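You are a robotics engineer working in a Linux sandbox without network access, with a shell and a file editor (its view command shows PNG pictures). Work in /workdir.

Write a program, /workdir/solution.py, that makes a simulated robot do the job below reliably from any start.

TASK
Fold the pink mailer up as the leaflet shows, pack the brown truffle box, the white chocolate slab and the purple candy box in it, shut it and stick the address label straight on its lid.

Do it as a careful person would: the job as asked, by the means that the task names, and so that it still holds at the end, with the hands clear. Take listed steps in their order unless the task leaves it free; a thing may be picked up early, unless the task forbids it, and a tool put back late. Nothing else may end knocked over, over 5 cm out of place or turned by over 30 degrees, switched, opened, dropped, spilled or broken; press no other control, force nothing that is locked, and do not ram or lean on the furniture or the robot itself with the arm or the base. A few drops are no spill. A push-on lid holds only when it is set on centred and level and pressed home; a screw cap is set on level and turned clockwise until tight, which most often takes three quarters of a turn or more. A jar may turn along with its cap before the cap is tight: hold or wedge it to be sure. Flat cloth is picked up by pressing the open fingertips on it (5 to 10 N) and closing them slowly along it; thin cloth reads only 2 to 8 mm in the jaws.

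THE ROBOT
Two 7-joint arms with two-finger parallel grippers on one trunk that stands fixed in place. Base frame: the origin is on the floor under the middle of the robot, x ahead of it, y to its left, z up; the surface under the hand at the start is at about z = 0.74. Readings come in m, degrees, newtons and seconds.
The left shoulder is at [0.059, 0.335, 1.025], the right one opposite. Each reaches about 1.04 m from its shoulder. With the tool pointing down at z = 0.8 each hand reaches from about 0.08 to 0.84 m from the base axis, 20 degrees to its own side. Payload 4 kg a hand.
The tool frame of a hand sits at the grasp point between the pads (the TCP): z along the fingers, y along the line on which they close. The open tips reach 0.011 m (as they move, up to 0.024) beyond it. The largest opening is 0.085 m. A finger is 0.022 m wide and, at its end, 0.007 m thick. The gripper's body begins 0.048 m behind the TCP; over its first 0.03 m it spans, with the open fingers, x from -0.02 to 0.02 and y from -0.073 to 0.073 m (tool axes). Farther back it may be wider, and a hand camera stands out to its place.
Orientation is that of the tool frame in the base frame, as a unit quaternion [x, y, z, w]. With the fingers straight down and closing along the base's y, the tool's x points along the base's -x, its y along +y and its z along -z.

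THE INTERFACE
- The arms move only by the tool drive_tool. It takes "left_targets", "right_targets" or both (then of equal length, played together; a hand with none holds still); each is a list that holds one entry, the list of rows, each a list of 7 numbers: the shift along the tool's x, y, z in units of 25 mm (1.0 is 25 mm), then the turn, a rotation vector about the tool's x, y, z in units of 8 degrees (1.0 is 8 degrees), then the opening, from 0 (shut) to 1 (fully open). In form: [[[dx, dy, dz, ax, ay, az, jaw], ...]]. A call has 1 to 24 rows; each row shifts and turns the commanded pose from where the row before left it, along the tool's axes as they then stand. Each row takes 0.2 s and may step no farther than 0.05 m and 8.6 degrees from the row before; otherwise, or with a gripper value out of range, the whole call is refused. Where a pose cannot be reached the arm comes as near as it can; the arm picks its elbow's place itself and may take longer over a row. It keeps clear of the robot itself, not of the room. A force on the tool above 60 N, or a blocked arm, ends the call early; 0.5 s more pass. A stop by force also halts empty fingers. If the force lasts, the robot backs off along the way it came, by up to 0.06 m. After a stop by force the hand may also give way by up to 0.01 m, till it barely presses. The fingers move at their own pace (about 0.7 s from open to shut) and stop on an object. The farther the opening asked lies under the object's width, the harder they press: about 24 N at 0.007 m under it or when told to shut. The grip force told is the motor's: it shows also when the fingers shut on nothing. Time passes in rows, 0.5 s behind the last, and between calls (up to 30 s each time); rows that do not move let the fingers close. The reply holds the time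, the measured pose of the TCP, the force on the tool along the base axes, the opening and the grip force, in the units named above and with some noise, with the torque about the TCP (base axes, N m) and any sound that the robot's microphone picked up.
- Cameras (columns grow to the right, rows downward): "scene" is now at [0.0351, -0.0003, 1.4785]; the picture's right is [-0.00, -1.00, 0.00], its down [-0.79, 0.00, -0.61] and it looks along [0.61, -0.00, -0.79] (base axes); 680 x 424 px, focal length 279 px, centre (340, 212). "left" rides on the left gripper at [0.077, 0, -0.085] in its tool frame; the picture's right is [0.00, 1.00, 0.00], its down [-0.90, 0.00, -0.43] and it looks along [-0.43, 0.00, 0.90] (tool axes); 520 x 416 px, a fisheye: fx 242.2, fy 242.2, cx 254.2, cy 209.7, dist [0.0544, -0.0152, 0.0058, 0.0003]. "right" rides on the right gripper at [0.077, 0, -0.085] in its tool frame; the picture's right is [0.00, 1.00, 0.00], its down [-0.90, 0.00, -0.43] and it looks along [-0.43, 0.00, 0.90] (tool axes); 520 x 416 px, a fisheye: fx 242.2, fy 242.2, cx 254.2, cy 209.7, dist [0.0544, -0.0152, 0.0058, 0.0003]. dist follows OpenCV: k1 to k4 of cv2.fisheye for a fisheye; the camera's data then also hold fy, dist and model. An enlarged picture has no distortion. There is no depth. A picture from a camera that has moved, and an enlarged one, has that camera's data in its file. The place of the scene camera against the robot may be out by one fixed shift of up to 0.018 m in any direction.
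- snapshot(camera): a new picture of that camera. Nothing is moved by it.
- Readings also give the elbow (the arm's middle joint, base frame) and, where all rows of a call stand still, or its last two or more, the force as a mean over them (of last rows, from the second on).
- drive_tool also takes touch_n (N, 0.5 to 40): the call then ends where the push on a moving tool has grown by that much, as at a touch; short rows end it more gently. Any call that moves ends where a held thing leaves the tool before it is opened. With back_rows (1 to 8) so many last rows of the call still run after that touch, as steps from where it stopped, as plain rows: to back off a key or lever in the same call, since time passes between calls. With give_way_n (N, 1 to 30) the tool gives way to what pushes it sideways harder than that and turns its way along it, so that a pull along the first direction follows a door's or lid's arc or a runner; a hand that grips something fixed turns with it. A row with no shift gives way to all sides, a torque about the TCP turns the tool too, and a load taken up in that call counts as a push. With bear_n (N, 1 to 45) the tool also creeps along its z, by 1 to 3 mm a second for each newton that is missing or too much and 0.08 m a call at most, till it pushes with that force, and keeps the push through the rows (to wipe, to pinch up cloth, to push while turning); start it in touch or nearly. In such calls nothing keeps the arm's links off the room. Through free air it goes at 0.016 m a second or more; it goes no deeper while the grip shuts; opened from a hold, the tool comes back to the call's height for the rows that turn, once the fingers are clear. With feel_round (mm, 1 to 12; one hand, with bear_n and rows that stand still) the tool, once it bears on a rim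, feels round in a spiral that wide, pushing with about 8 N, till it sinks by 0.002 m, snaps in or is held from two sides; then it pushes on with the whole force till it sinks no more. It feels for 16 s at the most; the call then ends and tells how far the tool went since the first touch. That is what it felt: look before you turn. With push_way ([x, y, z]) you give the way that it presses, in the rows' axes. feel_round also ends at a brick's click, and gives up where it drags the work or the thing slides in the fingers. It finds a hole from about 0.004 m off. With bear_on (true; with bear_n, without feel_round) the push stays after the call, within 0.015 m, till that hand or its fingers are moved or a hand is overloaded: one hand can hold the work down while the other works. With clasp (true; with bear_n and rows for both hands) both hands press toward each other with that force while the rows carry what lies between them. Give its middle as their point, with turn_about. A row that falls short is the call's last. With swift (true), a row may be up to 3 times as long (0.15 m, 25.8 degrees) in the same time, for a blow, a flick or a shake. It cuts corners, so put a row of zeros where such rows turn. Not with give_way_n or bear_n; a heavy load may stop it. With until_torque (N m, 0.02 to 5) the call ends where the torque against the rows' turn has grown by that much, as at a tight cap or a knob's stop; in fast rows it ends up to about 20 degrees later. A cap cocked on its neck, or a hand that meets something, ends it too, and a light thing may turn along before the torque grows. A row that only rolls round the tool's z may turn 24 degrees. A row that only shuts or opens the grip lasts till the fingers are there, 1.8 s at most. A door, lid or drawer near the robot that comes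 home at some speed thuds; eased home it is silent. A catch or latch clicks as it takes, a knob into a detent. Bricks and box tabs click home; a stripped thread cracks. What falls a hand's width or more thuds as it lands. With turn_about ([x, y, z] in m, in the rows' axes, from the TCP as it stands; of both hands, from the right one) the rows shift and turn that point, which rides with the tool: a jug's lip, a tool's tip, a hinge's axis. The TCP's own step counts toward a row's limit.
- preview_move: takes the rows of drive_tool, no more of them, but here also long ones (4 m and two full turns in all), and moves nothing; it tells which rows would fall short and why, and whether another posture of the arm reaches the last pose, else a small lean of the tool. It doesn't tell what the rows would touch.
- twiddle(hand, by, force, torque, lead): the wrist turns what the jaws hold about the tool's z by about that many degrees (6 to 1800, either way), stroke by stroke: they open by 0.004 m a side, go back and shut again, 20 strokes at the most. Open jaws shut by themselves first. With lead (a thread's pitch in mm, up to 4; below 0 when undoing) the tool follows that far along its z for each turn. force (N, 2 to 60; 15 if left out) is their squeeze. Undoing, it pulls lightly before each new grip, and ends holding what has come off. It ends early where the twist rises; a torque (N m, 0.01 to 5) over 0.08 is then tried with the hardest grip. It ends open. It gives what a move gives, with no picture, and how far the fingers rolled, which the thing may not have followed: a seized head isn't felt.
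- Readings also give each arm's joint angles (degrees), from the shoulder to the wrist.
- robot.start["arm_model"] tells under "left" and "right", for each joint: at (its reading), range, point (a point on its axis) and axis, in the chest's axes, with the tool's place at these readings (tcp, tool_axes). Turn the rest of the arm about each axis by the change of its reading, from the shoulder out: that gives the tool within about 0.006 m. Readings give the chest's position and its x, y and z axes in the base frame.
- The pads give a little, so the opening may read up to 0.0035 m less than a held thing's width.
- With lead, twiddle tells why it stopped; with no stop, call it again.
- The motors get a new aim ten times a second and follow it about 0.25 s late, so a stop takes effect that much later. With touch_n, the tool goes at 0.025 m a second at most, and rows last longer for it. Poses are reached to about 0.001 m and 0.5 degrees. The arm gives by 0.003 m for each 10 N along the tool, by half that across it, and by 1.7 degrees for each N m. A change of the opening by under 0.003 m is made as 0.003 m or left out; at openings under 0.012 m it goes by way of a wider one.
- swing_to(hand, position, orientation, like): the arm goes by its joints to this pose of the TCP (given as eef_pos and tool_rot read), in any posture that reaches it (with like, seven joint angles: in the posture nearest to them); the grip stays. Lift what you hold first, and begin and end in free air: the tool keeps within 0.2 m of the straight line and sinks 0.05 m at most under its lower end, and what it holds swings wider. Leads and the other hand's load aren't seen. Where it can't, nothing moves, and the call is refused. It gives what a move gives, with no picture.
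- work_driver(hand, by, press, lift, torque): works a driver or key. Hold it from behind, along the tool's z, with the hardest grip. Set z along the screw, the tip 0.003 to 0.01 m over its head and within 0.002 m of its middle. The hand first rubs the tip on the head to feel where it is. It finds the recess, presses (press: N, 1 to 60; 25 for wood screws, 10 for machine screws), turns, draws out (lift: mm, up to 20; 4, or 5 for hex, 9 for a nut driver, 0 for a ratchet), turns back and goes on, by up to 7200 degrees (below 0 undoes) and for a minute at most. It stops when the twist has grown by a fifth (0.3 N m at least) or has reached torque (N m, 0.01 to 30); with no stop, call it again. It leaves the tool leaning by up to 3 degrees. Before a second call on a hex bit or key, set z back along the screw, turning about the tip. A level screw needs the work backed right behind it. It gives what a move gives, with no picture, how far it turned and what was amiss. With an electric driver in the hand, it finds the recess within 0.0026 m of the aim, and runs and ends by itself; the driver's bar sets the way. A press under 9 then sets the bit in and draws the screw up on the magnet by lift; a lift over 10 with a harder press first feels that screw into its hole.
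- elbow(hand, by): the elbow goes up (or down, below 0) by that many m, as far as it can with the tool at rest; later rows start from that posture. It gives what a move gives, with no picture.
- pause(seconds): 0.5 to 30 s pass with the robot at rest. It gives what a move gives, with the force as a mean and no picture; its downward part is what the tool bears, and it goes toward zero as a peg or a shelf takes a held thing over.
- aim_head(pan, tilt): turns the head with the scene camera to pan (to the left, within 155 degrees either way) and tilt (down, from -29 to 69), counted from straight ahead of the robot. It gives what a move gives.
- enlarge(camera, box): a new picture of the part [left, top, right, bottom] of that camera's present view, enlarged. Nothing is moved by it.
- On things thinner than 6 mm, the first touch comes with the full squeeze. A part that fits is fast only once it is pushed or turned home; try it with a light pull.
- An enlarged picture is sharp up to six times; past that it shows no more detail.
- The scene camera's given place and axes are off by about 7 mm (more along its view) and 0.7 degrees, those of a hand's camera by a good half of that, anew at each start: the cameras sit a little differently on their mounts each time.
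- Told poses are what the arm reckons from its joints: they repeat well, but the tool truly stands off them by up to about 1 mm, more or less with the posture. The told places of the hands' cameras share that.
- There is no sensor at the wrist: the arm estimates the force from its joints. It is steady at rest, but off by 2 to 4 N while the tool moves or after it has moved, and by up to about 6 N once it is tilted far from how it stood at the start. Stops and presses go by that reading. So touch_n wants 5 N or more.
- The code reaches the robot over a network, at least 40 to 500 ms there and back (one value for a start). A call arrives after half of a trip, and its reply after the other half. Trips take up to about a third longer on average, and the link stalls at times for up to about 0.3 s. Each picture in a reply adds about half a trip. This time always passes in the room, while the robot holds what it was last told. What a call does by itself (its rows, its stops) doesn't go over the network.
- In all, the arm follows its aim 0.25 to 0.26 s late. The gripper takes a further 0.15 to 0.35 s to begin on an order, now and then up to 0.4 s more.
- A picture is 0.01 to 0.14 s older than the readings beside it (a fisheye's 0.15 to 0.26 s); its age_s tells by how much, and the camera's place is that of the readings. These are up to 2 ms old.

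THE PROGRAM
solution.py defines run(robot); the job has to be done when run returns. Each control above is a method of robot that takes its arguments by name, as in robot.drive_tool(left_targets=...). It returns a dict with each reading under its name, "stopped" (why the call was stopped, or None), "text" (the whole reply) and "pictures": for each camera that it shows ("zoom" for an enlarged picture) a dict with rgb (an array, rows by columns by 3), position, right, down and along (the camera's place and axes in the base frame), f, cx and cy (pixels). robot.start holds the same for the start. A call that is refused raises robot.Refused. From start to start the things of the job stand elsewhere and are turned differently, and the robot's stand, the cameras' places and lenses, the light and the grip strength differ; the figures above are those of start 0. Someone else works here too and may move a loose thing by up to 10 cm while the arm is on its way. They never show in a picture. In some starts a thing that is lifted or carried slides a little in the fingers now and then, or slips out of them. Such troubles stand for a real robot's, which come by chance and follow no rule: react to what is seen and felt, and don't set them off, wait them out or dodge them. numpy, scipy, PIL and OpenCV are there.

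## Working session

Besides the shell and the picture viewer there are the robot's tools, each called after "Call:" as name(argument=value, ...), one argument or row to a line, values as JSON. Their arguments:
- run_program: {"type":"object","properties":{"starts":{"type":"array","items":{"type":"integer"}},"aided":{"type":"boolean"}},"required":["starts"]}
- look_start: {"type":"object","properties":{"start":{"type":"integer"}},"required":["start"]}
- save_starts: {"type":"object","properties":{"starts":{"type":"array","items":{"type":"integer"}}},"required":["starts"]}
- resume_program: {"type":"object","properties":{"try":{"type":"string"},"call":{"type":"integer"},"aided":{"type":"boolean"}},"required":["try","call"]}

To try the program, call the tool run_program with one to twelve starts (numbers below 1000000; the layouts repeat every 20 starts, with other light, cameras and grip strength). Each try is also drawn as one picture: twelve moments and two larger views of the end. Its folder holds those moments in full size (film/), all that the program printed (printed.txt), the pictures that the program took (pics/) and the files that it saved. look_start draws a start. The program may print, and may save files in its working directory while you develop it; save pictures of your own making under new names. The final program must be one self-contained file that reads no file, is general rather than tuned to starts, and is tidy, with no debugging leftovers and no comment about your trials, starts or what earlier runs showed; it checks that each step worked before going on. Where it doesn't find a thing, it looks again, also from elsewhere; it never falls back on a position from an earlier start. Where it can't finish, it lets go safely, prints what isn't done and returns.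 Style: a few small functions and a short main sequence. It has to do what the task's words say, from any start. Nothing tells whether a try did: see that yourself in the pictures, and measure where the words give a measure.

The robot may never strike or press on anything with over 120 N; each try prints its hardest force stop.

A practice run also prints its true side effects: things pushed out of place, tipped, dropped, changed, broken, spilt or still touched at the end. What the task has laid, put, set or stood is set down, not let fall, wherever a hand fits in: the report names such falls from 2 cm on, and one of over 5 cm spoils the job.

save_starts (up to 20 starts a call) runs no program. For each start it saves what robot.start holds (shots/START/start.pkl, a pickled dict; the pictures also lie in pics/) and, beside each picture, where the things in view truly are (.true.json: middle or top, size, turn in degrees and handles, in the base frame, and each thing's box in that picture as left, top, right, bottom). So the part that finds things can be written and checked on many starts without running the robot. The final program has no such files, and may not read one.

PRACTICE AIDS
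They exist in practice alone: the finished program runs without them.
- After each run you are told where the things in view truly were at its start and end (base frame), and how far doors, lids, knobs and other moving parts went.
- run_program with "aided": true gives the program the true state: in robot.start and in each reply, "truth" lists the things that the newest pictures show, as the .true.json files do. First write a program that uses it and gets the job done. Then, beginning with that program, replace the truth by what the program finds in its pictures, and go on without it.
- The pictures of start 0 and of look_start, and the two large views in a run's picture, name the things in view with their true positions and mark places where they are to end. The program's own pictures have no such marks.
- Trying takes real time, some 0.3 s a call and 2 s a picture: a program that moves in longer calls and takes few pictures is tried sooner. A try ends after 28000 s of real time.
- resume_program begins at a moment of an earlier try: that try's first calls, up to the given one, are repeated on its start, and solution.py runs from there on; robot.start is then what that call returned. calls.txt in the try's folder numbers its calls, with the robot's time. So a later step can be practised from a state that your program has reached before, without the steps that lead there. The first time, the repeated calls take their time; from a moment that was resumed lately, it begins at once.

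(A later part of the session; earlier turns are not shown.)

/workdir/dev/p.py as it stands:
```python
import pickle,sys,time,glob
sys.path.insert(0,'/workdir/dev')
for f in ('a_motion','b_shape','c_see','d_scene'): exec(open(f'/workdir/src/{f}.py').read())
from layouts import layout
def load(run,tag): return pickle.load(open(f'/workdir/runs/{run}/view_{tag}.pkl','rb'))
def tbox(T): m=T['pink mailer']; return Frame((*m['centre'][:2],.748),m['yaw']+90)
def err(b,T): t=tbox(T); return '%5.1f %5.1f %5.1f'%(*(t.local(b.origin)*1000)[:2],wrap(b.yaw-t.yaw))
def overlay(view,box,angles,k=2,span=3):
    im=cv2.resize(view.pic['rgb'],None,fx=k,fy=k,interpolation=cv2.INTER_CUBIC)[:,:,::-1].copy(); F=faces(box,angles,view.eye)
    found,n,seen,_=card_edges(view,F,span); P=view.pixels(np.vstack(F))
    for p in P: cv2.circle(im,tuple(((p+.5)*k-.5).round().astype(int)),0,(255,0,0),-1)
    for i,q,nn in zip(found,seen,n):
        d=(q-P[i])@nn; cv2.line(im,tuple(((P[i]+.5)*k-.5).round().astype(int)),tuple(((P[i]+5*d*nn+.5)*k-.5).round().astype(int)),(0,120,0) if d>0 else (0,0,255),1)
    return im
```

```bash
cd /workdir; cat src/e_fold.py
```

```text
SCOOP = 0.05                          # opening while one finger works on an edge
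HOME = Frame((0, 0, 0), 0)

# Room that the card, and a hand at work on it, take on the board: rectangles (x0, y0, x1, y1).
BLANK = [(-0.1, -0.14, 0.116, 0.14), (-0.057, -0.227, 0.057, 0.227), (0.12, -0.135, 0.21, 0.135),
         (0.2, -0.078, 0.285, 0.078)]
FLAP_ROOM = BLANK + [(0.28, 0.03, 0.335, 0.06), (-0.16, -0.12, -0.1, 0.0)]
SIDE_ROOM = {"left": [(-0.057, -0.227, 0.057, 0.227), (-0.035, 0.2, -0.005, 0.278), (-0.11, 0.09, 0.11, 0.19),
                      (0.03, -0.24, 0.13, -0.09)],
             "right": [(-0.057, -0.227, 0.057, 0.1), (-0.05, -0.36, 0.01, -0.2), (-0.11, -0.31, 0.13, -0.09)]}


class Hinge(Frame):
    """A level crease: x runs out along the flat panel; lean is outward, roll is +-90 (jaws across it)."""

    def __init__(self, box, x, y, outward, roll):
        super().__init__(box.point(x, y, CARD / 2), box.yaw + outward)
        self.roll = roll

    def at(self, xz, lean, width, spot=(0, 0, TIP)):
        return self.pose((xz[0], 0, xz[1]), attitude(self.roll, lean), width, spot)

    def pad(self, xz, lean, depth=0.0, width=SCOOP, finger=1):
        """The pad of the outer finger (or the inner one, -1) at xz, that far up from its tip."""
        return self.at(xz, lean, width, (0, -finger * np.sign(self.roll) * width / 2, finger_reach(width) - depth))

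    def pinch(self, angle, radius=0.03, width=0.0, base=(0, 0)):
        return self.at(base + polar(radius, angle), 90 - angle, width)

    def behind(self, angle, lean, gap=0.0, radius=0.05):
        """The shut fingertip against the outside of the panel, when that stands at this angle."""
        back, up = (np.interp(angle, [90, 170], ends) for ends in ([0.0075, 0.002], [0.005, 0.001]))
        return self.at(polar(radius, angle) + polar(back + gap, angle - 90), lean, 0, (0, 0, TIP - up))


def roomy(scene, shape, x, y, yaw, turns=(0,), poses=()):
    """The place near a wanted one where a shape keeps clear of the things about and the hands reach their poses."""
    things, shape, middle = scene.obstacles(), np.array(shape), scene.board.origin[0]

    def cost(box):
        local = box.local(things)[:, None, :2]
        clear = np.maximum(shape[:, :2] - local, local - shape[:, 2:]).max(axis=2).min()
        wrists = [(hand, box.point(*pose[0]), box.point(*wrist_at(pose))) for hand, pose in poses]
        short = sum(strain(hand, wrist) + 3 * max(0, middle - 0.212 - tip[0]) + max(0, wrist[0] - middle - 0.2)
                    for hand, tip, wrist in wrists)
        return np.linalg.norm(box.origin[:2] - (x, y)) + 0.002 * abs(box.yaw - yaw) + 4 * short - 12 * min(clear, 0.012)
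    shifts = np.arange(-0.1, 0.101, 0.01)
    return min((Frame((x + dx, y + dy, scene.top), yaw + by) for dx in shifts for dy in shifts for by in turns), key=cost)


def way_to(scene, shape, goal):
    """Places by which the mailer slides and turns to a goal."""
    box = scene.box
    count = int(abs(goal.yaw - box.yaw) / 15) + 2
    return [roomy(scene, shape, *(box.origin + t * (goal.origin - box.origin))[:2], box.yaw + t * (goal.yaw - box.yaw))
            for t in np.arange(1, count) / count] + [goal]


def lift_edge(arms, hand, hinge, length, push, holds):
    """Pushes on a flat panel's edge and takes it up by friction, which leaves it bent up."""
    floor, reach = -CARD / 2 - 0.001, length - push
    start = hinge.pad((length + 0.007, floor), 8)
    arms.move({hand: [raised(start, z) for z in (0.03, 0.009, 0.003, 0)],
               **{holder: [raised(pose, z) for z in (0.012, 0.002, -0.008)] for holder, pose in holds.items()}})
    arms.go(hand, hinge.pad((reach, floor), 8),
            *[hinge.pad(polar(reach, t) * (1, 1.05) - (0, CARD / 2), 8) for t in (5, 10, 16, 23, 30, 37, 44, 51)], step=0.007)
    arms.log("lift")  #dev


def scoop(arms, hand, hinge, length, angle):
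    """Gets a finger under a lifted panel, raises it to an angle and pinches it."""
    lean = max(90 - angle - 2, 20)
    under = [hinge.pad(polar(length - 0.0025, t), max(min(lean, 78 - t), 90 - angle - 2), np.interp(t, [20, 70], [0.014, 0.026]))
             for t in np.linspace(20, angle - 12, 2 + (angle > 60) * 3)]
    arms.go(hand, hinge.pad((length - 0.011, 0.044), 14), hinge.pad((length + 0.008, 0.028), (14 + lean) / 2),
            hinge.pad((length + 0.005, 0.006), lean), *under,
            hinge.pinch(angle, length - 0.028, 0.02), *stay(hinge.pinch(angle, length - 0.028), 0.6), step=0.02)
    arms.log("pinch")  #dev


def take_edge(arms, scene, hand, panel, crease, length, push, angle, holds=lambda box: {}):
    """Takes a flat panel up by its edge into a pinch, while the other hand holds the card down."""
    def hover(box):
        return {hand: raised(Hinge(box, *crease).pad((length + 0.007, 0), 8), 0.1),
                **{holder: raised(pose, 0.035) for holder, pose in holds(box).items()}}
    for more in (0, 0.003, 0.006, 0):
        box = scene.approach(hand, MAILER, hover)
        lift_edge(arms, hand, Hinge(box, *crease), length, push + more, holds(box))
        scoop(arms, hand, Hinge(box, *crease), length, angle)
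        if arms.holds(hand, CARD):
            return box
        arms.go(hand, arms.backed(hand, 0.05, SCOOP))
        scene.folds[panel] = (12, 15)
    raise Failed(f"no hold on the mailer's {panel} panel")


def side_hold(box):
    """The right hand's shut tip on the near side panel, leaning out, and toward the lid if it is short of room."""
    poses = [box.pose((-0.015, 0.15, 0), attitude(-90, lean, toward), 0) for lean, toward in ((26, 90), (28, 70), (31, 55))]
    return {"right": min(poses, key=lambda pose: strain("right", wrist_at(pose)))}


def swung_lid(box, wall, lid, flap):
    """The hand that pinches the flap, for angles of the back wall, the lid and the flap."""
    return Hinge(box, HALF_X, 0.05, 0, 90).pinch(wall + lid + flap, FLAP - 0.028, 0, polar(BACK, wall) + polar(LID, wall + lid))


def behind_lid(box):
    return Hinge(box, HALF_X, 0.05, 0, 90).at((0.17, 0.095), 63, 0)


def front_grip(box, angle=90, width=0.0, back=0.0):
    """The right hand on the front wall, on its own side of the notch and leaning to that side."""
    R = turn((0, 1, 0), angle - 90) @ attitude(-90, 23, -90)
    x, z = polar(0.038, angle)
    return box.pose(vec(-HALF_X - x, -0.048, z + CARD / 2) - back * R[:, 2], R, width)


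def side_grip(box, hand="left", width=0.0, x=-0.025, z=0.026, lean=12):
    """A hand astride the double wall on its side."""
    return box.pose((x, SIDE[hand] * (HALF_Y - RIM / 2), z), attitude(0, lean, 180), width)


def side_crease(hand, y=HALF_Y):
    return -0.02, SIDE[hand] * y, 90 * SIDE[hand], -90 * SIDE[hand]


def front_crease(box):
    """The hand that best reaches the flat front wall, and how it meets that wall's crease."""
    hand = min(HANDS[::-1], key=lambda hand: strain(hand, wrist_at(Hinge(box, -HALF_X, 0, 180, 90).pad((WALL, 0), 20)))
               + 0.01 * (hand == "right" and not -20 < box.yaw < 120))
    roll = min((-90, 90), key=lambda roll: max(abs(yaw + 180 + roll - 360 * (hand == "right" or roll > 0) - 150 * SIDE[hand])
                                               for yaw in (box.yaw, 90)))
    return hand, (-HALF_X, 0.03 * SIDE[hand], 180, roll)


def raise_front(arms, scene):
    """Raises the front wall, and by it turns the blank till its lid lies to the left."""
    hand, crease = front_crease(scene.box)
    holder = other(hand)

    def holds(box):
        toward = box.yaw + np.clip(wrap(90 * SIDE[holder] - box.yaw), -90, 90)
        return {holder: (box.point(0.01, crease[1], 0) + 0.01 * unit(toward), attitude(toward, 47, toward), 0)}

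    def pinch(box, angle, width=0.0):
        return Hinge(box, *crease).pinch(angle, WALL - 0.028, width)
    arms.expect("FW LFE RFE")  #dev
    box = take_edge(arms, scene, hand, "front", crease, WALL, 0.011, 76, holds)
    arms.fly({holder: [arms.backed(holder, 0.06), parked(holder)]})
    poses = [("left", swung_lid(HOME, 92, 10, -2)), ("left", behind_lid(HOME)), (hand, pinch(HOME, 88)),
             ("right", HOME.pose((-0.015, 0.15, 0), attitude(-90, 28, 70))), ("right", front_grip(HOME, 62, 0, 0.06))]
    goal = roomy(scene, FLAP_ROOM, 0.55, scene.board.origin[1] - 0.06, 90, (-30, -20, -10, 0, 10, 20), poses)
    places = way_to(scene, BLANK, goal)
    arms.expect_none(places, BLANK)  #dev
    arms.go(hand, pinch(box, 104), *[pinch(place, 104) for place in places], *stay(pinch(goal, 104), 2.6 - 0.4 * len(places)),
            pinch(goal, 88), *jaws(0.03), raised(pinch(goal, 88, 0.03), 0.06), step=0.03)
    scene.places[MAILER], scene.folds["front"] = Frame(goal.point(0.012, 0, 0), goal.yaw), (57, 8)
    arms.log("turned")  #dev
    arms.expect("", FW=57)  #dev
    arms.fly({"right": [parked("right")]})
    scene.approach("left", MAILER, lambda box: {"left": viewing("left", box.point(0.1, 0, 0), box.yaw + 90, 0.32)})
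    if abs(scene.box.yaw - goal.yaw) > 25:
        raise Failed("the mailer slipped while it was turned")


def crease_back(arms, box):
    """Presses the back wall so far over that it springs back upright."""
    back = Hinge(box, HALF_X, 0.05, 0, 90)

    def behind(angle, gap=0.0):
        return back.behind(angle, np.interp(angle, [60, 90, 140, 170], [64, 52, 26, 10]), gap, np.interp(angle, [70, 125], [0.059, 0.05]))
    arms.sweep(range(60, 171, 10), "right")  #dev
    arms.go("left", behind_lid(box), behind(55, 0.01), *[behind(t) for t in (*range(60, 140, 10), *range(140, 169, 4))])
    arms.log("peak")  #dev
    arms.go("left", *[behind(t) for t in np.linspace(168, 178, 7)], *stay(behind(178), 3.4))
    arms.log("held")  #dev
    arms.go("left", *[behind(t) for t in np.linspace(178, 90, 7)[1:]], back.at((0.08, 0.08), 50, 0))
    arms.log("rest")  #dev
    arms.expect("", BW=90, L=0, FW=50, LBE=-42, RBE=-42)  #dev


def raise_back(arms, scene):
    """Takes the lid up by its flap, then creases the back wall."""
    arms.expect("TF L BW LLW RLW LBE RBE", FW=60)  #dev
    box = take_edge(arms, scene, "left", "flap", (HALF_X + BACK + LID, 0.05, 0, 90), FLAP, 0.012, 48, side_hold)
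    arms.go("left", *[swung_lid(box, 92 * t, 10 * min(1, 4 * t), 48 - 50 * t) for t in np.linspace(0, 1, 13)[1:]],
            *stay(swung_lid(box, 92, 10, -2), 2.0))
    arms.log("swing")  #dev
    arms.sweep((60, 75, 92), "right")  #dev
    arms.go("left", *[swung_lid(box, wall, 10, 0) for wall in (82, 73, 64)], *jaws(0.03))
    arms.expect("", BW=56, TF=10)  #dev
    arms.fly({"left": [arms.backed("left", 0.05), box.pose((0.286, 0.05, 0.2), attitude(90, 45), 0), behind_lid(box)]})
    scene.folds.update({"back": (91, 6), "lid": (0, 2), "flap": (11, 6), "left back ear": (-38, 15), "right back ear": (-38, 15)})
    for attempt in range(2):
        crease_back(arms, box)
        box = scene.approach("left", MAILER, lambda box: {"left": box.pose((0.24, 0.06, 0.16), attitude(90, 25, 0), 0)})
        if scene.angles["back"] > 80:
            return arms.park("left")
    raise Failed("the back wall does not stay up")


def slide_for(arms, scene, worker, grip):
    """Slides the box in one hand's grip to where the other hand has room to work."""
    side, hand = SIDE[worker], other(worker)
    poses = [(hand, grip(HOME)), (worker, HOME.pose((0.02, 0.06 * side, 0.02), attitude(0, 34, 145 * side))),
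             (worker, HOME.pose((-0.09, 0.12 * side, 0.02), attitude(0, 20, 90 * side))),
             (worker, HOME.pose((-0.02, 0.08 * side, 0.1), attitude(0, 14, -90 * side))), (worker, side_grip(HOME, worker, 0, 0.03, 0.02, 40)),
             *[("left", HOME.pose((0.115, 0.18, 0.12), attitude(0, 56, 72)))] * (worker == "left")]
    goal = roomy(scene, SIDE_ROOM[worker], 0.45, scene.board.origin[1] + 0.04 - 0.045 * side, 3 * side, (0, 9 * side, -6 * side), poses)
    shape = BLANK[:2] if worker == "left" else SIDE_ROOM[worker][:1]
    places = way_to(scene, shape, goal)
    arms.expect_none(places, shape)  #dev
    arms.go(hand, *[grip(place) for place in places], raised(grip(goal), -0.009), step=0.03)
    scene.places[MAILER] = goal
    arms.log("carried")  #dev


def release(arms, box, hand):
    """Opens a hand that holds a wall and takes it up and out to its side."""
    side = SIDE[hand]
    arms.expect("FW LFE LBE RFE RBE LOW LWT LIW ROW RWT RIW")  #dev
    arms.go(hand, arms.shifted(hand, (0, 0, 0.009)), *jaws(0.025, 0.6), arms.backed(hand, 0.04), arms.backed(hand, 0.085))
    arms.fly({hand: [box.pose((-0.04, 0.18 * side, 0.13), attitude(20 * side, 20, 100 * side), 0)]})


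def take_front(arms, scene):
    """Pinches the front wall, stands it up and turns the box by it till the lid is at the far side."""
    for attempt in range(3):
        box = scene.approach("right", MAILER, lambda box: {"right": front_grip(box, 62, 0.04, 0.09)}, arms.backed("right", 0.07))
        angle = np.clip(scene.angles["front"] + 4, 54, 80)
        arms.expect("FW")  #dev
        arms.go("right", front_grip(box, angle, 0.04, 0.045), front_grip(box, angle, 0.04), *stay(front_grip(box, angle), 1.0))
        arms.log("pinch")  #dev
        if arms.holds("right", CARD):
            slide_for(arms, scene, "left", front_grip)
        if arms.holds("right", CARD):
            return scene.folds.update({"front": (89, 1), "back": (86, 5)})
        arms.go("right", *jaws(0.04))
    raise Failed("no hold on the front wall")


def take_side(arms, scene):
    """Takes the box over by its finished left wall and makes room for the right hand."""
    arms.expect("FW LOW LWT LIW LFE LBE RFE RBE")  #dev
    arms.go("left", *stay(side_grip(scene.box), 0.8))
    arms.log("astride")  #dev
    if not arms.holds("left", DOUBLE):
        raise Failed("no hold on the left wall")
    release(arms, scene.box, "right")
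    slide_for(arms, scene, "right", side_grip)


def fold_ears(arms, scene, hand):
    """Turns in the two ears on a hand's side, each so far that it springs back to a right angle."""
    side = SIDE[hand]

    def behind(end, angle):
        along, across = turn((0, 0, end * side), angle) @ (0, side, 0), turn((0, 0, end * side), angle) @ (end, 0, 0)
        c, s = np.abs(unit(angle)[:2])
        p = vec(end * HALF_X, side * EAR_Y, 0.023) + np.interp(angle, [30, 80], [0.043, 0.038]) * along
        lean, toward = (np.interp(angle, [70, 110, 160], v) for v in ([44, 38, 34], [92, 125, 145])) if end > 0 else (20, 90)
        return scene.box.pose(p + (CARD / 2 + 0.011 * c + 0.0065 * s) * across, attitude(12 * side, lean, toward * side), 0, (0, 0, TIP - 0.004))

    def at(x, y, z, lean, toward=90, roll=12):
        return scene.box.pose((x, y * side, z), attitude(roll * side, lean, toward * side), 0)
    c = hand[0].upper()  #dev
    arms.expect("FW", FW=90)  #dev
    scene.approach(hand, MAILER, lambda box: {hand: at(0.04, 0.2, 0.14, 30, 90, 25)})
    arms.go(hand, at(0.115, 0.16, 0.1, 40, 85), at(0.115, 0.125, 0.065, 43, 85), at(0.115, 0.11, 0.022, 43, 85))
    arms.expect(f"FW {c}BE")  #dev
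    arms.go(hand, *[behind(1, t) for t in np.linspace(-20, 172, 10)])
    arms.log("ear", [hand])  #dev
    arms.go(hand, *stay(behind(1, 168), 2.6), *[behind(1, t) for t in (120, 90, 60)], at(0, 0.16, 0.045, 25), at(-0.1, 0.165, 0.035, 20))
    arms.expect(f"FW {c}FE", **{c + "BE": 88})  #dev
    arms.go(hand, *[behind(-1, t) for t in np.linspace(-35, 160, 10)])
    arms.log("ear", [hand])  #dev
    arms.go(hand, *stay(behind(-1, 160), 2.2), *[behind(-1, t) for t in (120, 90, 60)], at(0, 0.15, 0.05, 22))
    arms.expect("FW", **{c + "FE": 88})  #dev
    arms.log("eared", [hand])  #dev
    scene.folds.update({hand + " front ear": (88, 4), hand + " back ear": (88, 4)})


def raise_side(arms, scene, hand):
    """Takes a side panel up by its edge and creases its outer wall."""
    c = hand[0].upper()  #dev
    arms.expect(f"FW {c}IW {c}WT {c}OW")  #dev
    box = take_edge(arms, scene, hand, hand + " inner", side_crease(hand, HALF_Y + OUTER + RIM), INNER, 0.009, 48)

    def swung(wall, panel):
        return Hinge(box, *side_crease(hand)).pinch(panel, INNER - 0.028, 0, polar(OUTER + RIM - 0.004 * min(1, wall / 30), wall))
    arms.go(hand, *[swung(t, np.interp(t, [0, 45, 90], [48, 82, 94])) for t in np.linspace(0, 88, 11)[1:]],
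            *stay(swung(88, 94), 1.0), swung(75, 86), swung(60, 76), *jaws(0.03))
    arms.log("up", [hand])  #dev
    arms.go(hand, arms.backed(hand, 0.045))
    arms.expect(f"FW {c}IW", **{c + "OW": 52, c + "IW": 18})  #dev
    scene.folds.update({hand + " outer": (52, 8), hand + " inner": (17, 8)})


def straighten_back(arms, scene):
    """Nudges the back wall upright: while it leans out, its ear stands in the way of the side wall's rim."""
    def finger(x, y, z, lean=56, toward=72):
        return scene.box.pose((x, y, z), attitude(0, lean, toward), 0, (0.011, 0, TIP))
    way = [finger(0.05, 0.22, 0.15, 35, 80), finger(0.105, 0.18, 0.12), finger(0.095, 0.075, 0.105)]
    arms.expect("FW", BW=81)  #dev
    arms.fly({"left": way})
    arms.expect("FW L LLW")  #dev
    arms.go("left", *stay(finger(HALF_X + 0.0055, 0.075, 0.105), 0.6), step=0.006)
    arms.log("nudged", ["left"])  #dev
    arms.expect("FW L LLW", BW=88)  #dev
    arms.fly({"left": way[::-1]})
    scene.folds["back"] = (87, 3)


def roll_side(arms, box, hand):
    """Rolls a raised side wall over the ears and squeezes it; tells whether it lies double."""
    outer = Hinge(box, *side_crease(hand))
    c = hand[0].upper()  #dev
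    arms.go(hand, outer.at((0.1, 0.14), 20, 0), outer.at((0.12, 0.07), 45, 0), outer.behind(35, 52, 0.008))
    arms.expect(f"FW {c}IW {c}WT {c}OW {c}FE")  #dev

    def inner_pad(*way):
        return [outer.pad((x, z), lean, 0, width, -1) for x, z, lean, width in way]
    arms.go(hand, *[outer.behind(t, np.interp(t, [40, 90], [52, 20])) for t in (45, 55, 65, 75, 85, 90)],
            *inner_pad((0.007, 0.06, 22, 0.012), (0.007, 0.066, 22, 0.03), (0.007, 0.072, 22, 0.045), (0.007, 0.076, 22, 0.05),
                       (0.007, 0.078, 22, 0.05)))
    arms.log("outer", [hand])  #dev
    arms.go(hand, *inner_pad((-0.008, 0.088, 26, 0.05), (-0.025, 0.088, 30, 0.05), (-0.038, 0.076, 30, 0.05),
                             (-0.042, 0.062, 22, 0.049), (-0.041, 0.044, 13, 0.045), (-0.036, 0.027, 5, 0.039),
                             (-0.032, 0.014, 0, 0.035)), step=0.01)
    arms.log("down", [hand])  #dev
    for start in (0.035, 0.026, 0.022):
        # the fingers rise as they shut, which lifts the tabs over the floor
        arms.go(hand, *[outer.at((0.002 - max(width, 0.011) / 2, z), 0, width) for width, z in
                        zip(np.linspace(start, 0, 7), np.linspace(0.014, 0.028, 7))], outer.at((-RIM / 2, 0.028), 0, 0),
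                *stay(outer.at((-RIM / 2, 0.021), 0, 0), 0.4))
        arms.log("squeeze", [hand])  #dev
        if arms.holds(hand, DOUBLE - 0.001):
            return True
        arms.go(hand, *jaws(0.028, 0.6), outer.at((-0.012, 0.014), 0, 0.028))
    return False


def latch_side(arms, box, hand):
    """Guides the rolled wall between the fingers and presses on its rim with the palm; tells whether both tabs click."""
    def leant(z, width):
        return side_grip(box, hand, width, 0.03, z, 40)
    c = hand[0].upper()  #dev
    arms.expect(f"FW {c}IW {c}WT {c}OW {c}FE {c}BE", **{c + "OW": 90, c + "IW": 90, c + "WT": 90})  #dev
    arms.go(hand, *jaws(0.015, 0.4), side_grip(box, hand, 0.015, 0.005, 0.026, 20))
    for width, depth in ((0.0095, 0.001), (0.0095, -0.005), (0.0088, -0.006), (0.0099, -0.006), (0.008, -0.006)):
        if arms.clicks >= 2:
            break
        arms.go(hand, *stay(leant(0.028, 0.015), 0.6), *stay(leant(0.026, width), 0.8),
                *[leant(z, width) for z in np.linspace(0.016, depth, 5)], leant(depth, width))
        arms.log("palm", [hand])  #dev
        arms.clicks += 2 * arms.fake  #dev
    arms.go(hand, leant(0.024, None), *jaws(0.025, 0.4), side_grip(box, hand, 0.025))
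    return arms.clicks >= 2


def fold_side(arms, scene, hand):
    """Folds one side wall over its ears and locks it; leaves the hand astride it."""
    arms.clicks = 0
    fold_ears(arms, scene, hand)
    raise_side(arms, scene, hand)
    if hand == "left":
        straighten_back(arms, scene)
    box = scene.approach(hand, MAILER, lambda box: {hand: Hinge(box, *side_crease(hand)).at((0.1, 0.14), 20, 0)})
    for attempt in range(3):
        if roll_side(arms, box, hand) and latch_side(arms, box, hand):
            scene.folds.update({f"{hand} {panel}": (90, 0) for panel in ("outer", "rim", "inner", "front ear", "back ear")})
            return scene.folds.update({"front": (89.5, 0), "back": (89, 1)})
        arms.go(hand, *jaws(0.03, 0.6), arms.shifted(hand, (0, 0, 0.11)))
    raise Failed(f"the {hand} wall does not lock")


def fold_box(arms, scene):
    raise_front(arms, scene)
    raise_back(arms, scene)
    take_front(arms, scene)
    fold_side(arms, scene, "left")
    take_side(arms, scene)
    fold_side(arms, scene, "right")
    release(arms, scene.box, "right")
    arms.fly({"right": [parked("right")]})
    goal = Frame((0.47, scene.board.origin[1], scene.top), 0)
    arms.expect_none([goal], [(-0.06, -0.135, 0.06, 0.135)])  #dev
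    arms.go("left", side_grip(scene.box), side_grip(goal), raised(side_grip(goal), -0.009), step=0.03)
    scene.places[MAILER] = goal
    release(arms, goal, "left")
    arms.log("folded")  #dev
```

```bash
cd /workdir; cat src/g_shut.py src/h_label.py src/i_main.py dev/drop.py dev/dbg.py
```

```text
class Lid(Frame):
    """The lid, tilted forward from upright: z runs up it from its hinge, x out of its outer face."""

    def __init__(self, box, tilt):
        super().__init__(box.point(HALF_X + 0.001, 0, BACK + CARD / 2), box.yaw)
        self.R = self.R @ turn((0, 1, 0), -tilt)

    def flap_grip(self, width, back=0.0):
        R = turn((0, 1, 0), -10) @ attitude(-90, 22, -90)
        return self.pose(vec(-0.0035, 0, LID + 0.02) - back * R[:, 2], R, width)

    def wing(self, hand, angle, width=0.0, gap=0.0):
        """The front finger's tip against the outside of a wing that stands at this angle."""
        side = SIDE[hand]
        out, forward = polar(np.interp(angle, [100, 180], [0.04, 0.026]), angle) + polar(CARD / 2 + gap, angle - 90)
        spot = (0.011, side * (width / 2 + np.interp(angle, [80, 100], [0.0065, 0])), finger_reach(width))
        return self.pose((-forward, side * (WING_Y + out), 0.077), attitude(90 * side, 60, 90 * side), width, spot)

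    def clamp(self, width=0.0, back=0.0):
        """The left hand round the lid and its folded wing."""
        R = attitude(90, 60, 90)
        return self.pose(vec(-max(width - CARD, 0.002) / 2, WING_Y - 0.018, 0.068) - back * R[:, 2], R, width)

    def flap(self, angle, lean, radius=0.04, gap=0.0):
        """The right hand's shut tip against the outside of the flap; its wrist leans forward from the lid's plane."""
        up, forward = polar(radius, angle) + polar(CARD / 2 + gap, angle - 90)
        edge = np.interp(angle - lean, [75, 105], [0.011, -0.011])
        return self.pose((-forward, 0.042, LID + up), turn((0, 1, 0), -lean) @ attitude(0, 6, -90), 0, (edge, 0, TIP))

    def top(self, gap):
        """The right hand's shut tip on the lid, near its free edge."""
        return self.point(CARD / 2, -0.005, 0.09) + (0, 0, gap + 0.002), attitude(self.yaw, 8, self.yaw - 90), 0


def take_lid(arms, box):
    """Folds the left wing flat onto the lid and holds both, while the right hand steadies the flap."""
    lid = Lid(box, 0)
    way = [box.pose((-0.02, 0.2, 0.19), attitude(50, 35, 90), 0.05), box.pose((0.06, 0.215, 0.17), attitude(85, 55, 90)),
           box.pose((0.095, 0.175, 0.155), attitude(90, 60, 90))]
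    arms.expect("", FW=90, BW=90, L=0, TF=10, **{c + k: 90 for c in "LR" for k in ("OW", "WT", "IW", "FE", "BE")})  #dev
    arms.fly({"left": way, "right": [lid.flap_grip(0.04, 0.12), lid.flap_grip(0.04, 0.06)]})
    arms.expect("TF")  #dev
    arms.move({"left": [lid.wing("left", 0, 0.05, 0.012)], "right": [lid.flap_grip(0.04), *stay(lid.flap_grip(0), 1.0), raised(lid.flap_grip(0), -0.006)]})
    arms.log("flap")  #dev
    if not arms.holds("right", CARD):
        raise Failed("no hold on the flap")
    arms.expect("TF LLW L")  #dev
    for attempt in range(2):
        arms.go("left", *[lid.wing("left", t, 0.05) for t in range(0, 106, 15)],
                *[lid.wing("left", t, width) for t, width in ((120, 0.042), (132, 0.034), (144, 0.026), (156, 0.018))],
                *stay(lid.clamp(), 1.0), raised(lid.clamp(), -0.006))
        arms.log("clamped")  #dev
        if arms.holds("left", 2 * CARD):
            return arms.go("right", lid.flap_grip(0), *jaws(0.03, 0.6), lid.flap_grip(0.03, 0.055))
        arms.go("left", *jaws(0.05), arms.backed("left", 0.08), way[-1], lid.wing("left", 0, 0.05, 0.012))
    raise Failed("no hold on the lid and its wing")


def crease_flap(arms, box):
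    lid = Lid(box, 0)
    arms.expect("LLW L", LLW=180)  #dev
    arms.fly({"right": [lid.flap_grip(0, 0.06), raised(lid.flap(-10, 0, 0.045, 0.004), 0.025)]})
    arms.expect("LLW L TF")  #dev
    arms.go("right", *[lid.flap(t, np.interp(t, [60, 110], [0, 10]), 0.045)
                       for t in (-10, 10, 25, 40, 55, 70, 85, 100, 110, 110, 110, 110, 85, 60, 35)])
    arms.log("frest")  #dev
    arms.expect("LLW L", TF=55)  #dev


def tuck_wing(arms, box):
    """Turns the right wing in and lowers the lid till the side wall keeps it there."""
    lid = Lid(box, 0)
    arms.fly({"right": [box.pose((0.05, -0.06, 0.26), attitude(-60, 30, -90), 0), box.pose((0.085, -0.175, 0.165), attitude(-90, 60, -90), 0)]})
    arms.expect("LLW L RLW")  #dev
    arms.go("right", lid.wing("right", 0, 0, 0.012), *[lid.wing("right", t) for t in (*range(0, 106, 15), 112)])
    arms.log("r112")  #dev
    arms.expect("LLW L RLW TF")  #dev
    arms.move({"left": [Lid(box, t).clamp() for t in range(0, 49, 6)], "right": [Lid(box, t).wing("right", 101) for t in range(0, 49, 6)]})
    arms.log("lowered")  #dev
    arms.expect("LLW L RLW", L=48, RLW=90, TF=55)  #dev
    arms.go("right", Lid(box, 48).wing("right", 90, 0, 0.015), Lid(box, 48).wing("right", 80, 0, 0.025))


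def tuck_flap(arms, box):
    """Bends the flap in and lowers the lid till the flap's edge is behind the front wall."""
    lid = Lid(box, 48)
    arms.fly({"right": [box.pose((-0.03, -0.11, 0.17), attitude(-50, 30, -90), 0), raised(lid.flap(40, -32), 0.025)]})
    arms.log("at flap")  #dev
    arms.expect("LLW L RLW TF")  #dev
    arms.go("right", *[lid.flap(t, -28, np.interp(t, [70, 120], [0.04, 0.032])) for t in (40, 55, 70, 85, 100, 110, 120)])
    arms.log("f120")  #dev
    steps = ((54, 120, 0.031), (60, 120, 0.029), (65, 117, 0.026), (69, 112, 0.022))
    arms.move({"left": [Lid(box, t).clamp() for t, _, _ in steps], "right": [Lid(box, t).flap(angle, 18 - t, radius) for t, angle, radius in steps]})
    arms.log("in")  #dev


def press_lid(arms, box):
    """Takes the lid over from the left hand and presses it home; tells whether it went all the way."""
    lid = Lid(box, 68)
    arms.go("right", lid.flap(100, -52, 0.016, 0.004), raised(lid.flap(100, -56, 0.016, 0.004), 0.035), lid.top(0.02), lid.top(0.003), lid.top(0))
    arms.log("on top")  #dev
    arms.go("left", *stay(lid.clamp(0.012), 0.6), *[lid.clamp(0.012, back) for back in (0.008, 0.016, 0.024, 0.032, 0.05)],
            box.pose((-0.02, 0.14, 0.12), attitude(60, 50, 100)), box.pose((0, 0.18, 0.16), attitude(50, 25, 100)))
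    arms.log("out")  #dev
    arms.go("right", *[Lid(box, t).top(0) for t in (72, 76, 80, 84, 88, 90)], *stay(Lid(box, 90).top(-0.008), 2.0))
    arms.log("pressed")  #dev
    home = box.local(arms.tip("right"))[2] < HEIGHT + 0.001
    arms.go("right", *[Lid(box, 90).top(gap) for gap in (0.002, 0.03, 0.08)])
    arms.fly({"right": [parked("right")]})
    return home


def look_at_lid(scene):
    return scene.approach("left", MAILER, lambda box: {"left": viewing("left", box.point(0, 0, HEIGHT), box.yaw + 10, 0.23)})


def shut(arms, scene):
    box = scene.box
    take_lid(arms, box)
    crease_flap(arms, box)
    tuck_wing(arms, box)
    tuck_flap(arms, box)
    if not press_lid(arms, box):
        raise Failed("the lid does not go home")
    scene.folds.update({"lid": (91, 2), "flap": (90, 0), "left wing": (92, 0), "right wing": (92, 0)})
    arms.expect("", L=90, TF=90, LLW=90, RLW=90)  #dev
    look_at_lid(scene)
    arms.log("shut")  #dev


LABEL_SPOT = (0.002, -0.018, HEIGHT)
HOVER, DROOP, SAG = 0.045, 0.008, 15  # the pinch over the lid; the held label's middle under the pinch, and its slope


def label_grip(label, pitch, width, back=0.0, up=0.0):
    """The right hand on the label's near right corner, reaching in from the right."""
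    R = attitude(-190, 90 - pitch, -100)
    return label.pose(vec(-0.02, -0.024, up) - back * R[:, 2], R, width)


def take_label(arms, scene):
    """Pinches the end of the label that juts out of the feeder, and draws it up and off."""
    label = scene.approach("right", LABEL, lambda label: {"right": viewing("right", label.origin, -180, 0.2)})
    arms.fly({"right": [raised(label_grip(label, 50, 0.02, 0.05), 0.1), label_grip(label, 10, 0.02, 0.05)]})
    arms.ignore(LABEL)  #dev
    arms.go("right", label_grip(label, 10, 0.02, 0.02), label_grip(label, 10, 0.02), *stay(label_grip(label, 10, 0), 1.0))
    arms.label("pinched", label)  #dev
    arms.go("right", *[label_grip(Frame(label.point(-out, 0, up), label.yaw), 10, 0)
                       for out, up in ((0.003, 0.005), (0.01, 0.012), (0.02, 0.025), (0.03, 0.06))], step=0.006)
    arms.label("off", label)  #dev


def label_over_lid(view, box, up=0.0, sag=0.0):
    """Where a view shows the label, at a height over the lid and sagging by an angle, if it does."""
    plane = Frame(box.point(*LABEL_SPOT) + (0, 0, up), box.yaw)
    plane.R = plane.R @ turn((1, 0, 0), -sag)
    score, label = match_print(view, PRINTS[LABEL], plane, range(-40, 41), 70)
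    view.score = score  #dev
    if score > 0.55:
        return Frame((*label.origin[:2], box.origin[2] + HEIGHT), label.yaw)


def fetch_label(arms, scene):
    """Brings the label over the lid; gives the place to aim it at, allowing for how it sits in the fingers."""
    for attempt in range(3):
        take_label(arms, scene)
        scene.spot(scene.view("left"), MAILER)
        goal = Frame(scene.box.point(*LABEL_SPOT), scene.box.yaw)
        arms.expect("L")  #dev
        arms.go("right", label_grip(goal, 10, 0, 0, HOVER + 0.03), *stay(label_grip(goal, 10, 0, 0, HOVER), 0.6), step=0.03)
        arms.label("over", goal)  #dev
        label = label_over_lid(scene.view("left"), scene.box, HOVER - DROOP, SAG)
        arms.label("seen", label) if label else arms.out("label MISSED")  #dev
        if label and not label.near(goal, 0.007, 5):
            return Frame(goal.point(*label.local(goal.origin)[:2], 0), 2 * goal.yaw - label.yaw)
        if label or arms.width("right") > 0.0002:
            return goal
        arms.fly({"right": [raised(label_grip(goal, 50, None, 0.08), 0.1), parked("right")]})
    raise Failed("the label cannot be got from the feeder")


def stick_label(arms, scene):
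    """Lays the label on the lid, holds its free end down while the fingers let go, and rubs it on."""
    aim = fetch_label(arms, scene)
    goal = Frame(scene.box.point(*LABEL_SPOT), scene.box.yaw)

    def finger(x, y, z):
        return goal.pose((x, y, z), attitude(0, 22, 90), 0)
    arms.go("right", label_grip(aim, 28, 0, 0, 0.052), *[label_grip(aim, 28, 0, 0, up) for up in (0.03, 0.018, 0.009)], step=0.006)
    arms.label("laid", goal)  #dev
    arms.go("left", *stay(finger(0, 0.024, 0.06), 0.4), finger(0, 0.024, 0.012), finger(0, 0.024, -0.004))
    arms.label("pressed", goal)  #dev
    arms.go("right", *stay(label_grip(aim, 28, 0.008, 0, 0.012), 0.8),
            raised(label_grip(Frame(aim.point(0, -0.04, 0), aim.yaw), 28, None), 0.012), step=0.004)
    arms.label("left", goal)  #dev
    arms.fly({"right": [goal.pose((-0.02, -0.15, 0.08), attitude(-180, 40, -90)), parked("right")]})
    arms.go("left", finger(0, -0.03, -0.004), *[finger(x, y, z) for x in (-0.015, 0.015) for y, z in
                                                ((-0.03, 0.01), (0.028, 0.01), (0.028, -0.004), (-0.03, -0.004))],
            finger(0.015, -0.03, 0.04), step=0.015)
    arms.label("wiped", goal)  #dev
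    box = look_at_lid(scene)
    label = label_over_lid(scene.latest, box)
    arms.label("seen", label) if label else arms.out("label MISSED")  #dev
    arms.log("end")  #dev
    if not (label and label.near(Frame(box.point(*LABEL_SPOT), box.yaw), 0.02, 8)):
        raise Failed("the label is not seen straight on the lid")


def stand_clear(arms, scene):
    """Sets down what a hand still carries, lets go, and takes both hands up and aside."""
    for hand in HANDS:
        if arms.read[hand + "_gripper_force"] > 5 and arms.width(hand) > 0.025:
            arms.go(hand, arms.shifted(hand, (0, 0, -0.3)), touch_n=6, carrying=True)
        if scene.aloft(arms.aim[hand])[0][2] > arms.aim[hand][0][2] + 0.06:
            arms.go(hand, *jaws(min(OPEN, arms.width(hand) + 0.014)), arms.backed(hand, 0.06))
        arms.fly({hand: [scene.aloft(arms.aim[hand]), scene.aloft(parked(hand))]})


def run(robot):
    arms = Arms(robot)
    scene = Scene(arms)
    steps = [("fold the mailer", fold_box), ("pack it", pack), ("shut it", shut), ("stick the label on", stick_label)]
    try:
        scene.survey()
        while steps:
            steps[0][1](arms, scene)
            steps.pop(0)
    except (Failed, robot.Refused) as trouble:
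        print(f"Stopped: {trouble}. Not done: {', '.join(what for what, _ in steps)}.")
    stand_clear(arms, scene)

# practice only: lets go of items on the way over the wall, to exercise the recovery
_put=put_item; DROPPED=set()
def put_item(arms,scene,name,grip,y):
    if name in DROPPED or arms.fake: return _put(arms,scene,name,grip,y)
    DROPPED.add(name); rng=np.random.default_rng(int(arms.read['clock']*1000)); box=scene.box
    if not arms.go("left", beside(box), carrying=True): return False
    spot=Frame(box.point(ITEM_X,y,CARD),box.yaw)
    plan=arms.steps('left',[box.pose((-0.02,0.1,0.13),attitude(0,grip[0],180)),item_grip(spot,grip,None,0.09)],0.04,7.5)
    k=int(rng.integers(1,len(plan)-1)); arms.out('LET GO',name,k,len(plan))
    arms.go('left',*[(p,R,w if i<k else 0.06) for i,(p,R,w) in enumerate(plan)],*jaws(0.06),carrying=True)
    return False

# ---------------- development helpers (truth) ----------------
import pickle, time, traceback
ZB=0.748; RESUME=None; FALLBACK=False
_Arms,_Scene=Arms,Scene
def _proj(c,P):
    d=np.asarray(P,float)-c['position']; z=d@c['along']
    return np.stack([c['cx']+c['f']*(d@c['right'])/z,c['cy']+c['f']*(d@c['down'])/z],-1)
def _key(n): return ''.join(w[0] for w in n.split()[2:]).upper()
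class Arms(_Arms):
    def __init__(s,robot):
        s.T={}; s.now={}; s.fake=type(robot).__name__=='Fake'; s.ang={}; s.scene=None; s.calls=0; s.tr(robot.start); super().__init__(robot)
        if RESUME and not s.fake:
            for h,(p,q,w) in RESUME['aim'].items(): s.aim[h]=(vec(*p),Rotation.from_quat(q).as_matrix(),w)
    @property
    def box(s): return s.scene.places.get(MAILER,HOME)
    def force(s,h): return vec(*s.read[h+'_contact_force'])
    def holds(s,h,t): return s.fake or super().holds(h,t)
    def move(s,ways,step=0.04,carrying=False,**o):
        r=super().move(ways,step,carrying,**o)
        if s.fake and o.get('touch_n')==7: s.read['left_eef_pos']=s.robot.lift(ZB+CARD-s.tip('left')[2]); s.aim['left']=(s.tip('left'),*s.aim['left'][1:]); return False
        return r
    def note(s,r):
        super().note(r); s.tr(r); s.calls+=1
        if s.fake: return r
        st=dict(clock=round(s.read['clock'],1),aim={h:(p.round(5).tolist(),Rotation.from_matrix(R).as_quat().round(6).tolist(),float(w)) for h,(p,R,w) in s.aim.items()})
        if s.scene: st.update(places={n:(f.origin.round(5).tolist(),float(f.yaw)) for n,f in s.scene.places.items()},board=s.scene.board.origin.tolist(),folds=dict(s.scene.folds),mounts={h:m.tolist() for h,m in s.scene.mounts.items()})
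        open('aims.txt','a').write(repr(st)+'\n')
        open('joints.txt','a').write('%.1f %s %s\n'%(s.read['clock'],np.round(s.read['left_joint angles']).astype(int).tolist(),np.round(s.read['right_joint angles']).astype(int).tolist()))
        notes=[l for l in r['text'].split('\n') if l and not l.startswith(('stops so far','clock','left_','right_','chest','head','left joints','right joints'))]
        if notes and not r.get('pictures'): s.out('NOTE t%.0f'%s.read['clock'],' | '.join(notes)[:200].replace('; the commanded pose is now the measured one',''), *[np.round(s.read[h+'_joint angles']).tolist() for h in HANDS if h+' hand out' in r['text']])
        return r
    def out(s,*a):
        a=[np.round(x,1) if isinstance(x,np.ndarray) else round(x,2) if isinstance(x,float) else x for x in a]
        if s.fake: print(*a)
        else: print(*a,file=open('log.txt','a'))
    def tr(s,r):
        s.now={t['name']:t for t in r.get('truth',[])}; s.T.update(s.now)
    def tbox(s): m=s.T[MAILER]; return Frame((*m['centre'][:2],ZB),s.box.yaw+wrap(m['yaw']+90-s.box.yaw))
    def see(s,at=(0.03,0,0.05),r=0.2):
        if s.fake: return
        P=s.box.point(*at); c=s.robot.start['pictures']['scene'] if 'scene' in s.robot.start.get('pictures',{}) else s.robot.snapshot(camera='scene')['pictures']['scene']
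        u=_proj(c,P); k=r*c['f']/((P-c['position'])@c['along'])
        s.tr(s.robot.enlarge(camera='scene',box=[int(u[0]-k),int(u[1]-k*.7),int(u[0]+k),int(u[1]+k*.7)]))
    def ignore(s,n):
        if s.fake: s.robot.off.add(n)
    def placed(s,n,y):
        if s.fake: s.scene.places[n]=Frame(s.box.point(ITEM_X,y,CARD),s.box.yaw)
    def items(s):
        if s.fake or MAILER not in s.T: return
        F=s.tbox(); s.out('items',[(n.split()[1],*np.round(F.local(s.T[n]['centre'])*1000).astype(int).tolist(),round(wrap(s.T[n]['yaw']-F.yaw,180)),s.T[n].get('tilt')) for n in ITEMS if n in s.T])
    def label(s,tag,F):
        if s.fake or LABEL not in s.T: return
        t=s.T[LABEL]; s.out('  label',tag,'t%.0f'%s.read['clock'],F.local(t['centre'])*1000,'yaw',float(wrap(t['yaw']+90-F.yaw)),'tilt',t.get('tilt'),LABEL in s.now,'R',F.local(s.tip('right'))*1000,np.round(s.force('right')),'w%.1f'%(s.width('right')*1000),'L',np.round(s.force('left')))
    def log(s,tag,hands=HANDS):
        o=['%-8s'%tag,'t%.0f'%s.read['clock']]
        for h in hands:
            if np.linalg.norm(s.tip(h)-s.box.origin)<0.3: o+=[h[0],'%.0f,%.0f,%.0f'%tuple(s.box.local(s.tip(h))*1000),'F%.0f,%.0f,%.0f'%tuple(s.force(h)@s.box.R),'w%.1f'%(s.width(h)*1000)]
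        m=s.now.get(MAILER)
        if m: o+=['| d%.0f,%.0f,%.0f'%tuple(s.box.local(m['centre'])*1000),'y%.0f'%wrap(m['yaw']+90-s.box.yaw),'tilt%s'%m.get('tilt')]
        o+=[_key(n)+'=%.0f'%t['now'] for n,t in sorted(s.now.items()) if 'now' in t and (abs(t['now'])>3 or 'back wall' in n)]
        s.out(*[x for x in o if x!='tilt0'])
    def expect(s,skip='',**ang):
        s.ang={**s.ang,**ang}; s.skip=skip
        if s.fake: s.robot.expect(s.box,s.ang,skip.split())
    def expect_none(s,places,shape):
        s.out('way',[(*np.round(p.origin[:2],3).tolist(),round(p.yaw)) for p in places[::max(1,len(places)-1)]])
        if s.fake: s.robot.pan={}; s.robot.slide(places,shape)
    def sweep(s,angles,hand):
        if s.fake:
            for b in angles: s.expect('TF L BW' if b>200 else '',BW=b,L=0); s.robot.check('sweep%d'%b,[hand])
            s.expect('TF L BW LLW RLW LBE RBE')
_find_board,_label_over_lid=find_board,label_over_lid
class _NoView:
    def remount(s,m): pass
class Scene(_Scene):
    def __init__(s,arms):
        global find_board,label_over_lid,true_grip
        super().__init__(arms); arms.scene=s; s.n=0; s.share=0
        if arms.fake:
            find_board=lambda v,z: Frame((*arms.T['parcel board']['centre'][:2],z),0)
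            true_grip=lambda a,v,n,g: g
            label_over_lid=lambda v,box,*a: Frame(box.point(*LABEL_SPOT),box.yaw)
        elif RESUME and 'places' in RESUME:
            s.places={n:Frame(*f) for n,f in RESUME['places'].items()}; s.board=Frame(RESUME['board'],0); s.folds=RESUME['folds']; s.mounts={h:vec(*m) for h,m in RESUME['mounts'].items()}
    def view(s,hand):
        a=s.arms
        if a.fake: a.robot.snapshot(camera=hand); s.latest=_NoView(); return s.latest
        v=super().view(hand); s.n+=1; v.tag='%02d%s'%(s.n,hand[0])
        pickle.dump(dict(pic=v.pic,T=dict(a.T),now=a.now,hand=hand,folds=dict(s.folds),mount=s.mounts[hand].copy(),board=s.board.origin,clock=a.read['clock'],
                         where=[f.name for f in traceback.extract_stack()[-7:-1]],places={n:(f.origin,f.yaw) for n,f in s.places.items()},read={k:x for k,x in a.read.items() if k not in('pictures','truth')}),open(f'view_{v.tag}.pkl','wb'))
        return v
    def truth(s,name):
        t=s.arms.T.get(name)
        if not t: return None
        z=s.top if name==MAILER else t['centre'][2]-t['size'][2]/2; yaw=t['yaw']+90*(name not in ITEMS)
        last=s.places[name].yaw if name in s.places else 90*(name==MAILER)
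        return Frame((*t['centre'][:2],z),last+wrap(yaw-last,360 if name==MAILER else 180))
    def calibrate(s,hand,views):
        if s.arms.fake: return True
        ok=super().calibrate(hand,views); t=s.truth(MAILER)
        if t: s.arms.out('  calibrated',t.local(s.box.origin)*1000,float(s.box.yaw-t.yaw))
        return ok
    def spot(s,view,name):
        a=s.arms
        if a.fake:
            if name not in s.places or name==LABEL: s.places[name]=s.truth(name)
            s.angles={k:v[0] for k,v in s.folds.items()}; return True
        before=s.places.get(name); t0=time.process_time(); ok=super().spot(view,name); t=s.truth(name); o=['  see',view.tag,name.split()[1],'%.2f'%s.share if name==MAILER else '%.3f'%s.share,'%.1fs'%(time.process_time()-t0)]
        if not ok: o+=['MISSED']
        if t:
            e=lambda f:'%.1f,%.1f,%.1f'%(*t.local(f.origin)[:2]*1000,wrap(f.yaw-t.yaw,180))
            if ok: o+=['err',e(s.places[name])]
            if before: o+=['was',e(before)]
            if ok and name==MAILER: o+=['%s=%.0f'%(k,v) for k,v in s.angles.items() if k in('front','back','lid') and s.folds[k][1]>1]
            if name not in a.now: o+=['(stale)']
            if FALLBACK and ok and name in a.now and np.linalg.norm(t.local(s.places[name].origin)[:2])>.007 and s.mounts['right'].any(): s.places[name]=t; o+=['FELL BACK']
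        a.out(*o); return ok
```

```bash
cd /workdir; grep -n "LET GO\|MISSED\|items\|see" runs/051_start55/log.txt | sed -n 20,40p; cat dev/show.py | head -40; python3 - <<'E'
import pickle,glob,numpy as np
for d in sorted(glob.glob('runs/05[01]_start*')):
    f=sorted(glob.glob(d+'/view_*.pkl'))[-1]; v=pickle.load(open(f,'rb'))
    T=v['T']; b=v['board']
    fe=[n for n in T if 'feeder' in n and 'centre' in T[n]]
    print(d[5:], np.round(b[:2],3), [(n,np.round(np.array(T[n]['centre'])-(0.47,b[1],0),3).tolist(),T[n].get('size'),T[n].get('yaw')) for n in fe])
E
```

```text
67:  see 20l truffle 0.841 0.6s err -1.0,2.9,0.0 was -0.8,1.9,-1.0
69:LET GO brown truffle box 2 8
70:  see 21l mailer 0.85 0.2s err 0.2,2.3,-0.7 was -0.1,3.3,-1.0 lid=-1
71:  see 21l truffle 0.356 0.8s MISSED was 122.4,149.6,4.0
72:  see 22l truffle 0.327 0.7s MISSED was 122.4,149.6,4.0
73:  see 23l truffle 0.370 0.7s MISSED was 122.4,149.6,4.0
74:  see 24l truffle 0.336 0.7s MISSED was 122.4,149.6,4.0
75:  see 25l truffle 0.285 0.7s MISSED was 122.4,149.6,4.0
"""python3 dev/show.py cols scale x0,y0,x1,y1 [-m] run:tag ...  -> pics/s.png"""
exec(open('/workdir/dev/p.py').read())
cols=int(sys.argv[1]); k=float(sys.argv[2]); x0,y0,x1,y1=map(int,sys.argv[3].split(',')); ims=[]
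for a in sys.argv[4:]:
    if a[0]=='-': continue
    run,tag=a.split(':'); run=run.replace('_','_start'); d=pickle.load(open(glob.glob(f'/workdir/runs/{run}/view_{tag}*.pkl')[0],'rb')); v=View(d['pic'],d['mount'])
    im=v.pic['rgb'][:,:,::-1].copy(); pair=[im]
    if '-m' in sys.argv:
        m=im//3
        for n,c in dict(wood=(90,140,170),pink=(200,150,255),dark=(0,0,0),purple=(255,0,120),glare=(255,255,255)).items(): m[getattr(v,n)]=c
        pair.append(m)
    for i in pair:
        i=cv2.resize(i[y0:y1,x0:x1],None,fx=k,fy=k,interpolation=cv2.INTER_CUBIC if i is im else cv2.INTER_NEAREST); cv2.putText(i,a,(3,14),0,.5,(255,255,0),1); ims.append(i)
while len(ims)%cols: ims.append(ims[0]*0)
cv2.imwrite('/workdir/pics/s.png',np.vstack([np.hstack(ims[i:i+cols]) for i in range(0,len(ims),cols)]))
050_start21 [ 0.505 -0.025] [('label feeder', [0.051, -0.314, 0.785], [0.12, 0.118, 0.075], -90.0)]
050_start22 [ 0.605 -0.085] [('label feeder', [0.151, -0.304, 0.785], [0.12, 0.118, 0.075], -90.0)]
050_start24 [ 0.565 -0.025] [('label feeder', [0.101, -0.315, 0.785], [0.12, 0.118, 0.075], -90.0)]
050_start26 [ 0.52 -0.02] [('label feeder', [0.051, -0.32, 0.785], [0.12, 0.118, 0.075], -90.0)]
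050_start27 [ 0.515 -0.015] [('label feeder', [0.051, -0.325, 0.785], [0.12, 0.118, 0.075], -90.0)]
050_start28 [0.565 0.03 ] [('label feeder', [0.101, -0.32, 0.785], [0.12, 0.118, 0.075], -90.0)]
050_start30 [ 0.565 -0.015] [('label feeder', [0.102, -0.325, 0.785], [0.12, 0.118, 0.075], -90.0)]
050_start33 [0.57 0.04] [('label feeder', [0.11, -0.33, 0.785], [0.12, 0.118, 0.075], -89.0)]
050_start37 [ 0.515 -0.02 ] [('label feeder', [0.051, -0.32, 0.785], [0.12, 0.118, 0.075], -90.0)]
050_start38 [ 0.505 -0.03 ] [('label feeder', [0.051, -0.31, 0.785], [0.12, 0.118, 0.075], -90.0)]
051_start40 [ 0.605 -0.065] [('label feeder', [0.152, -0.325, 0.785], [0.12, 0.118, 0.075], -90.0)]
051_start43 [ 0.52 -0.13] [('label feeder', [0.051, -0.31, 0.785], [0.12, 0.118, 0.075], -90.0)]
051_start45 [ 0.515 -0.015] [('label feeder', [0.052, -0.325, 0.785], [0.12, 0.118, 0.075], -90.0)]
051_start49 [ 0.555 -0.025] [('label feeder', [0.101, -0.315, 0.785], [0.12, 0.118, 0.075], -90.0)]
051_start51 [ 0.465 -0.125] [('label feeder', [0.002, -0.315, 0.785], [0.12, 0.118, 0.075], -90.0)]
051_start52 [0.515 0.025] [('label feeder', [0.052, -0.315, 0.785], [0.12, 0.118, 0.075], -90.0)]
051_start54 [ 0.465 -0.07 ] [('label feeder', [0.002, -0.32, 0.785], [0.12, 0.118, 0.075], -90.0)]
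051_start55 [ 0.565 -0.005] [('label feeder', [0.106, -0.321, 0.785], [0.12, 0.118, 0.075], -90.0)]
051_start56 [ 0.615 -0.025] [('label feeder', [0.151, -0.315, 0.785], [0.12, 0.118, 0.075], -90.0)]
051_start59 [ 0.615 -0.12 ] [('label feeder', [0.151, -0.32, 0.785], [0.12, 0.118, 0.075], -90.0)]
```

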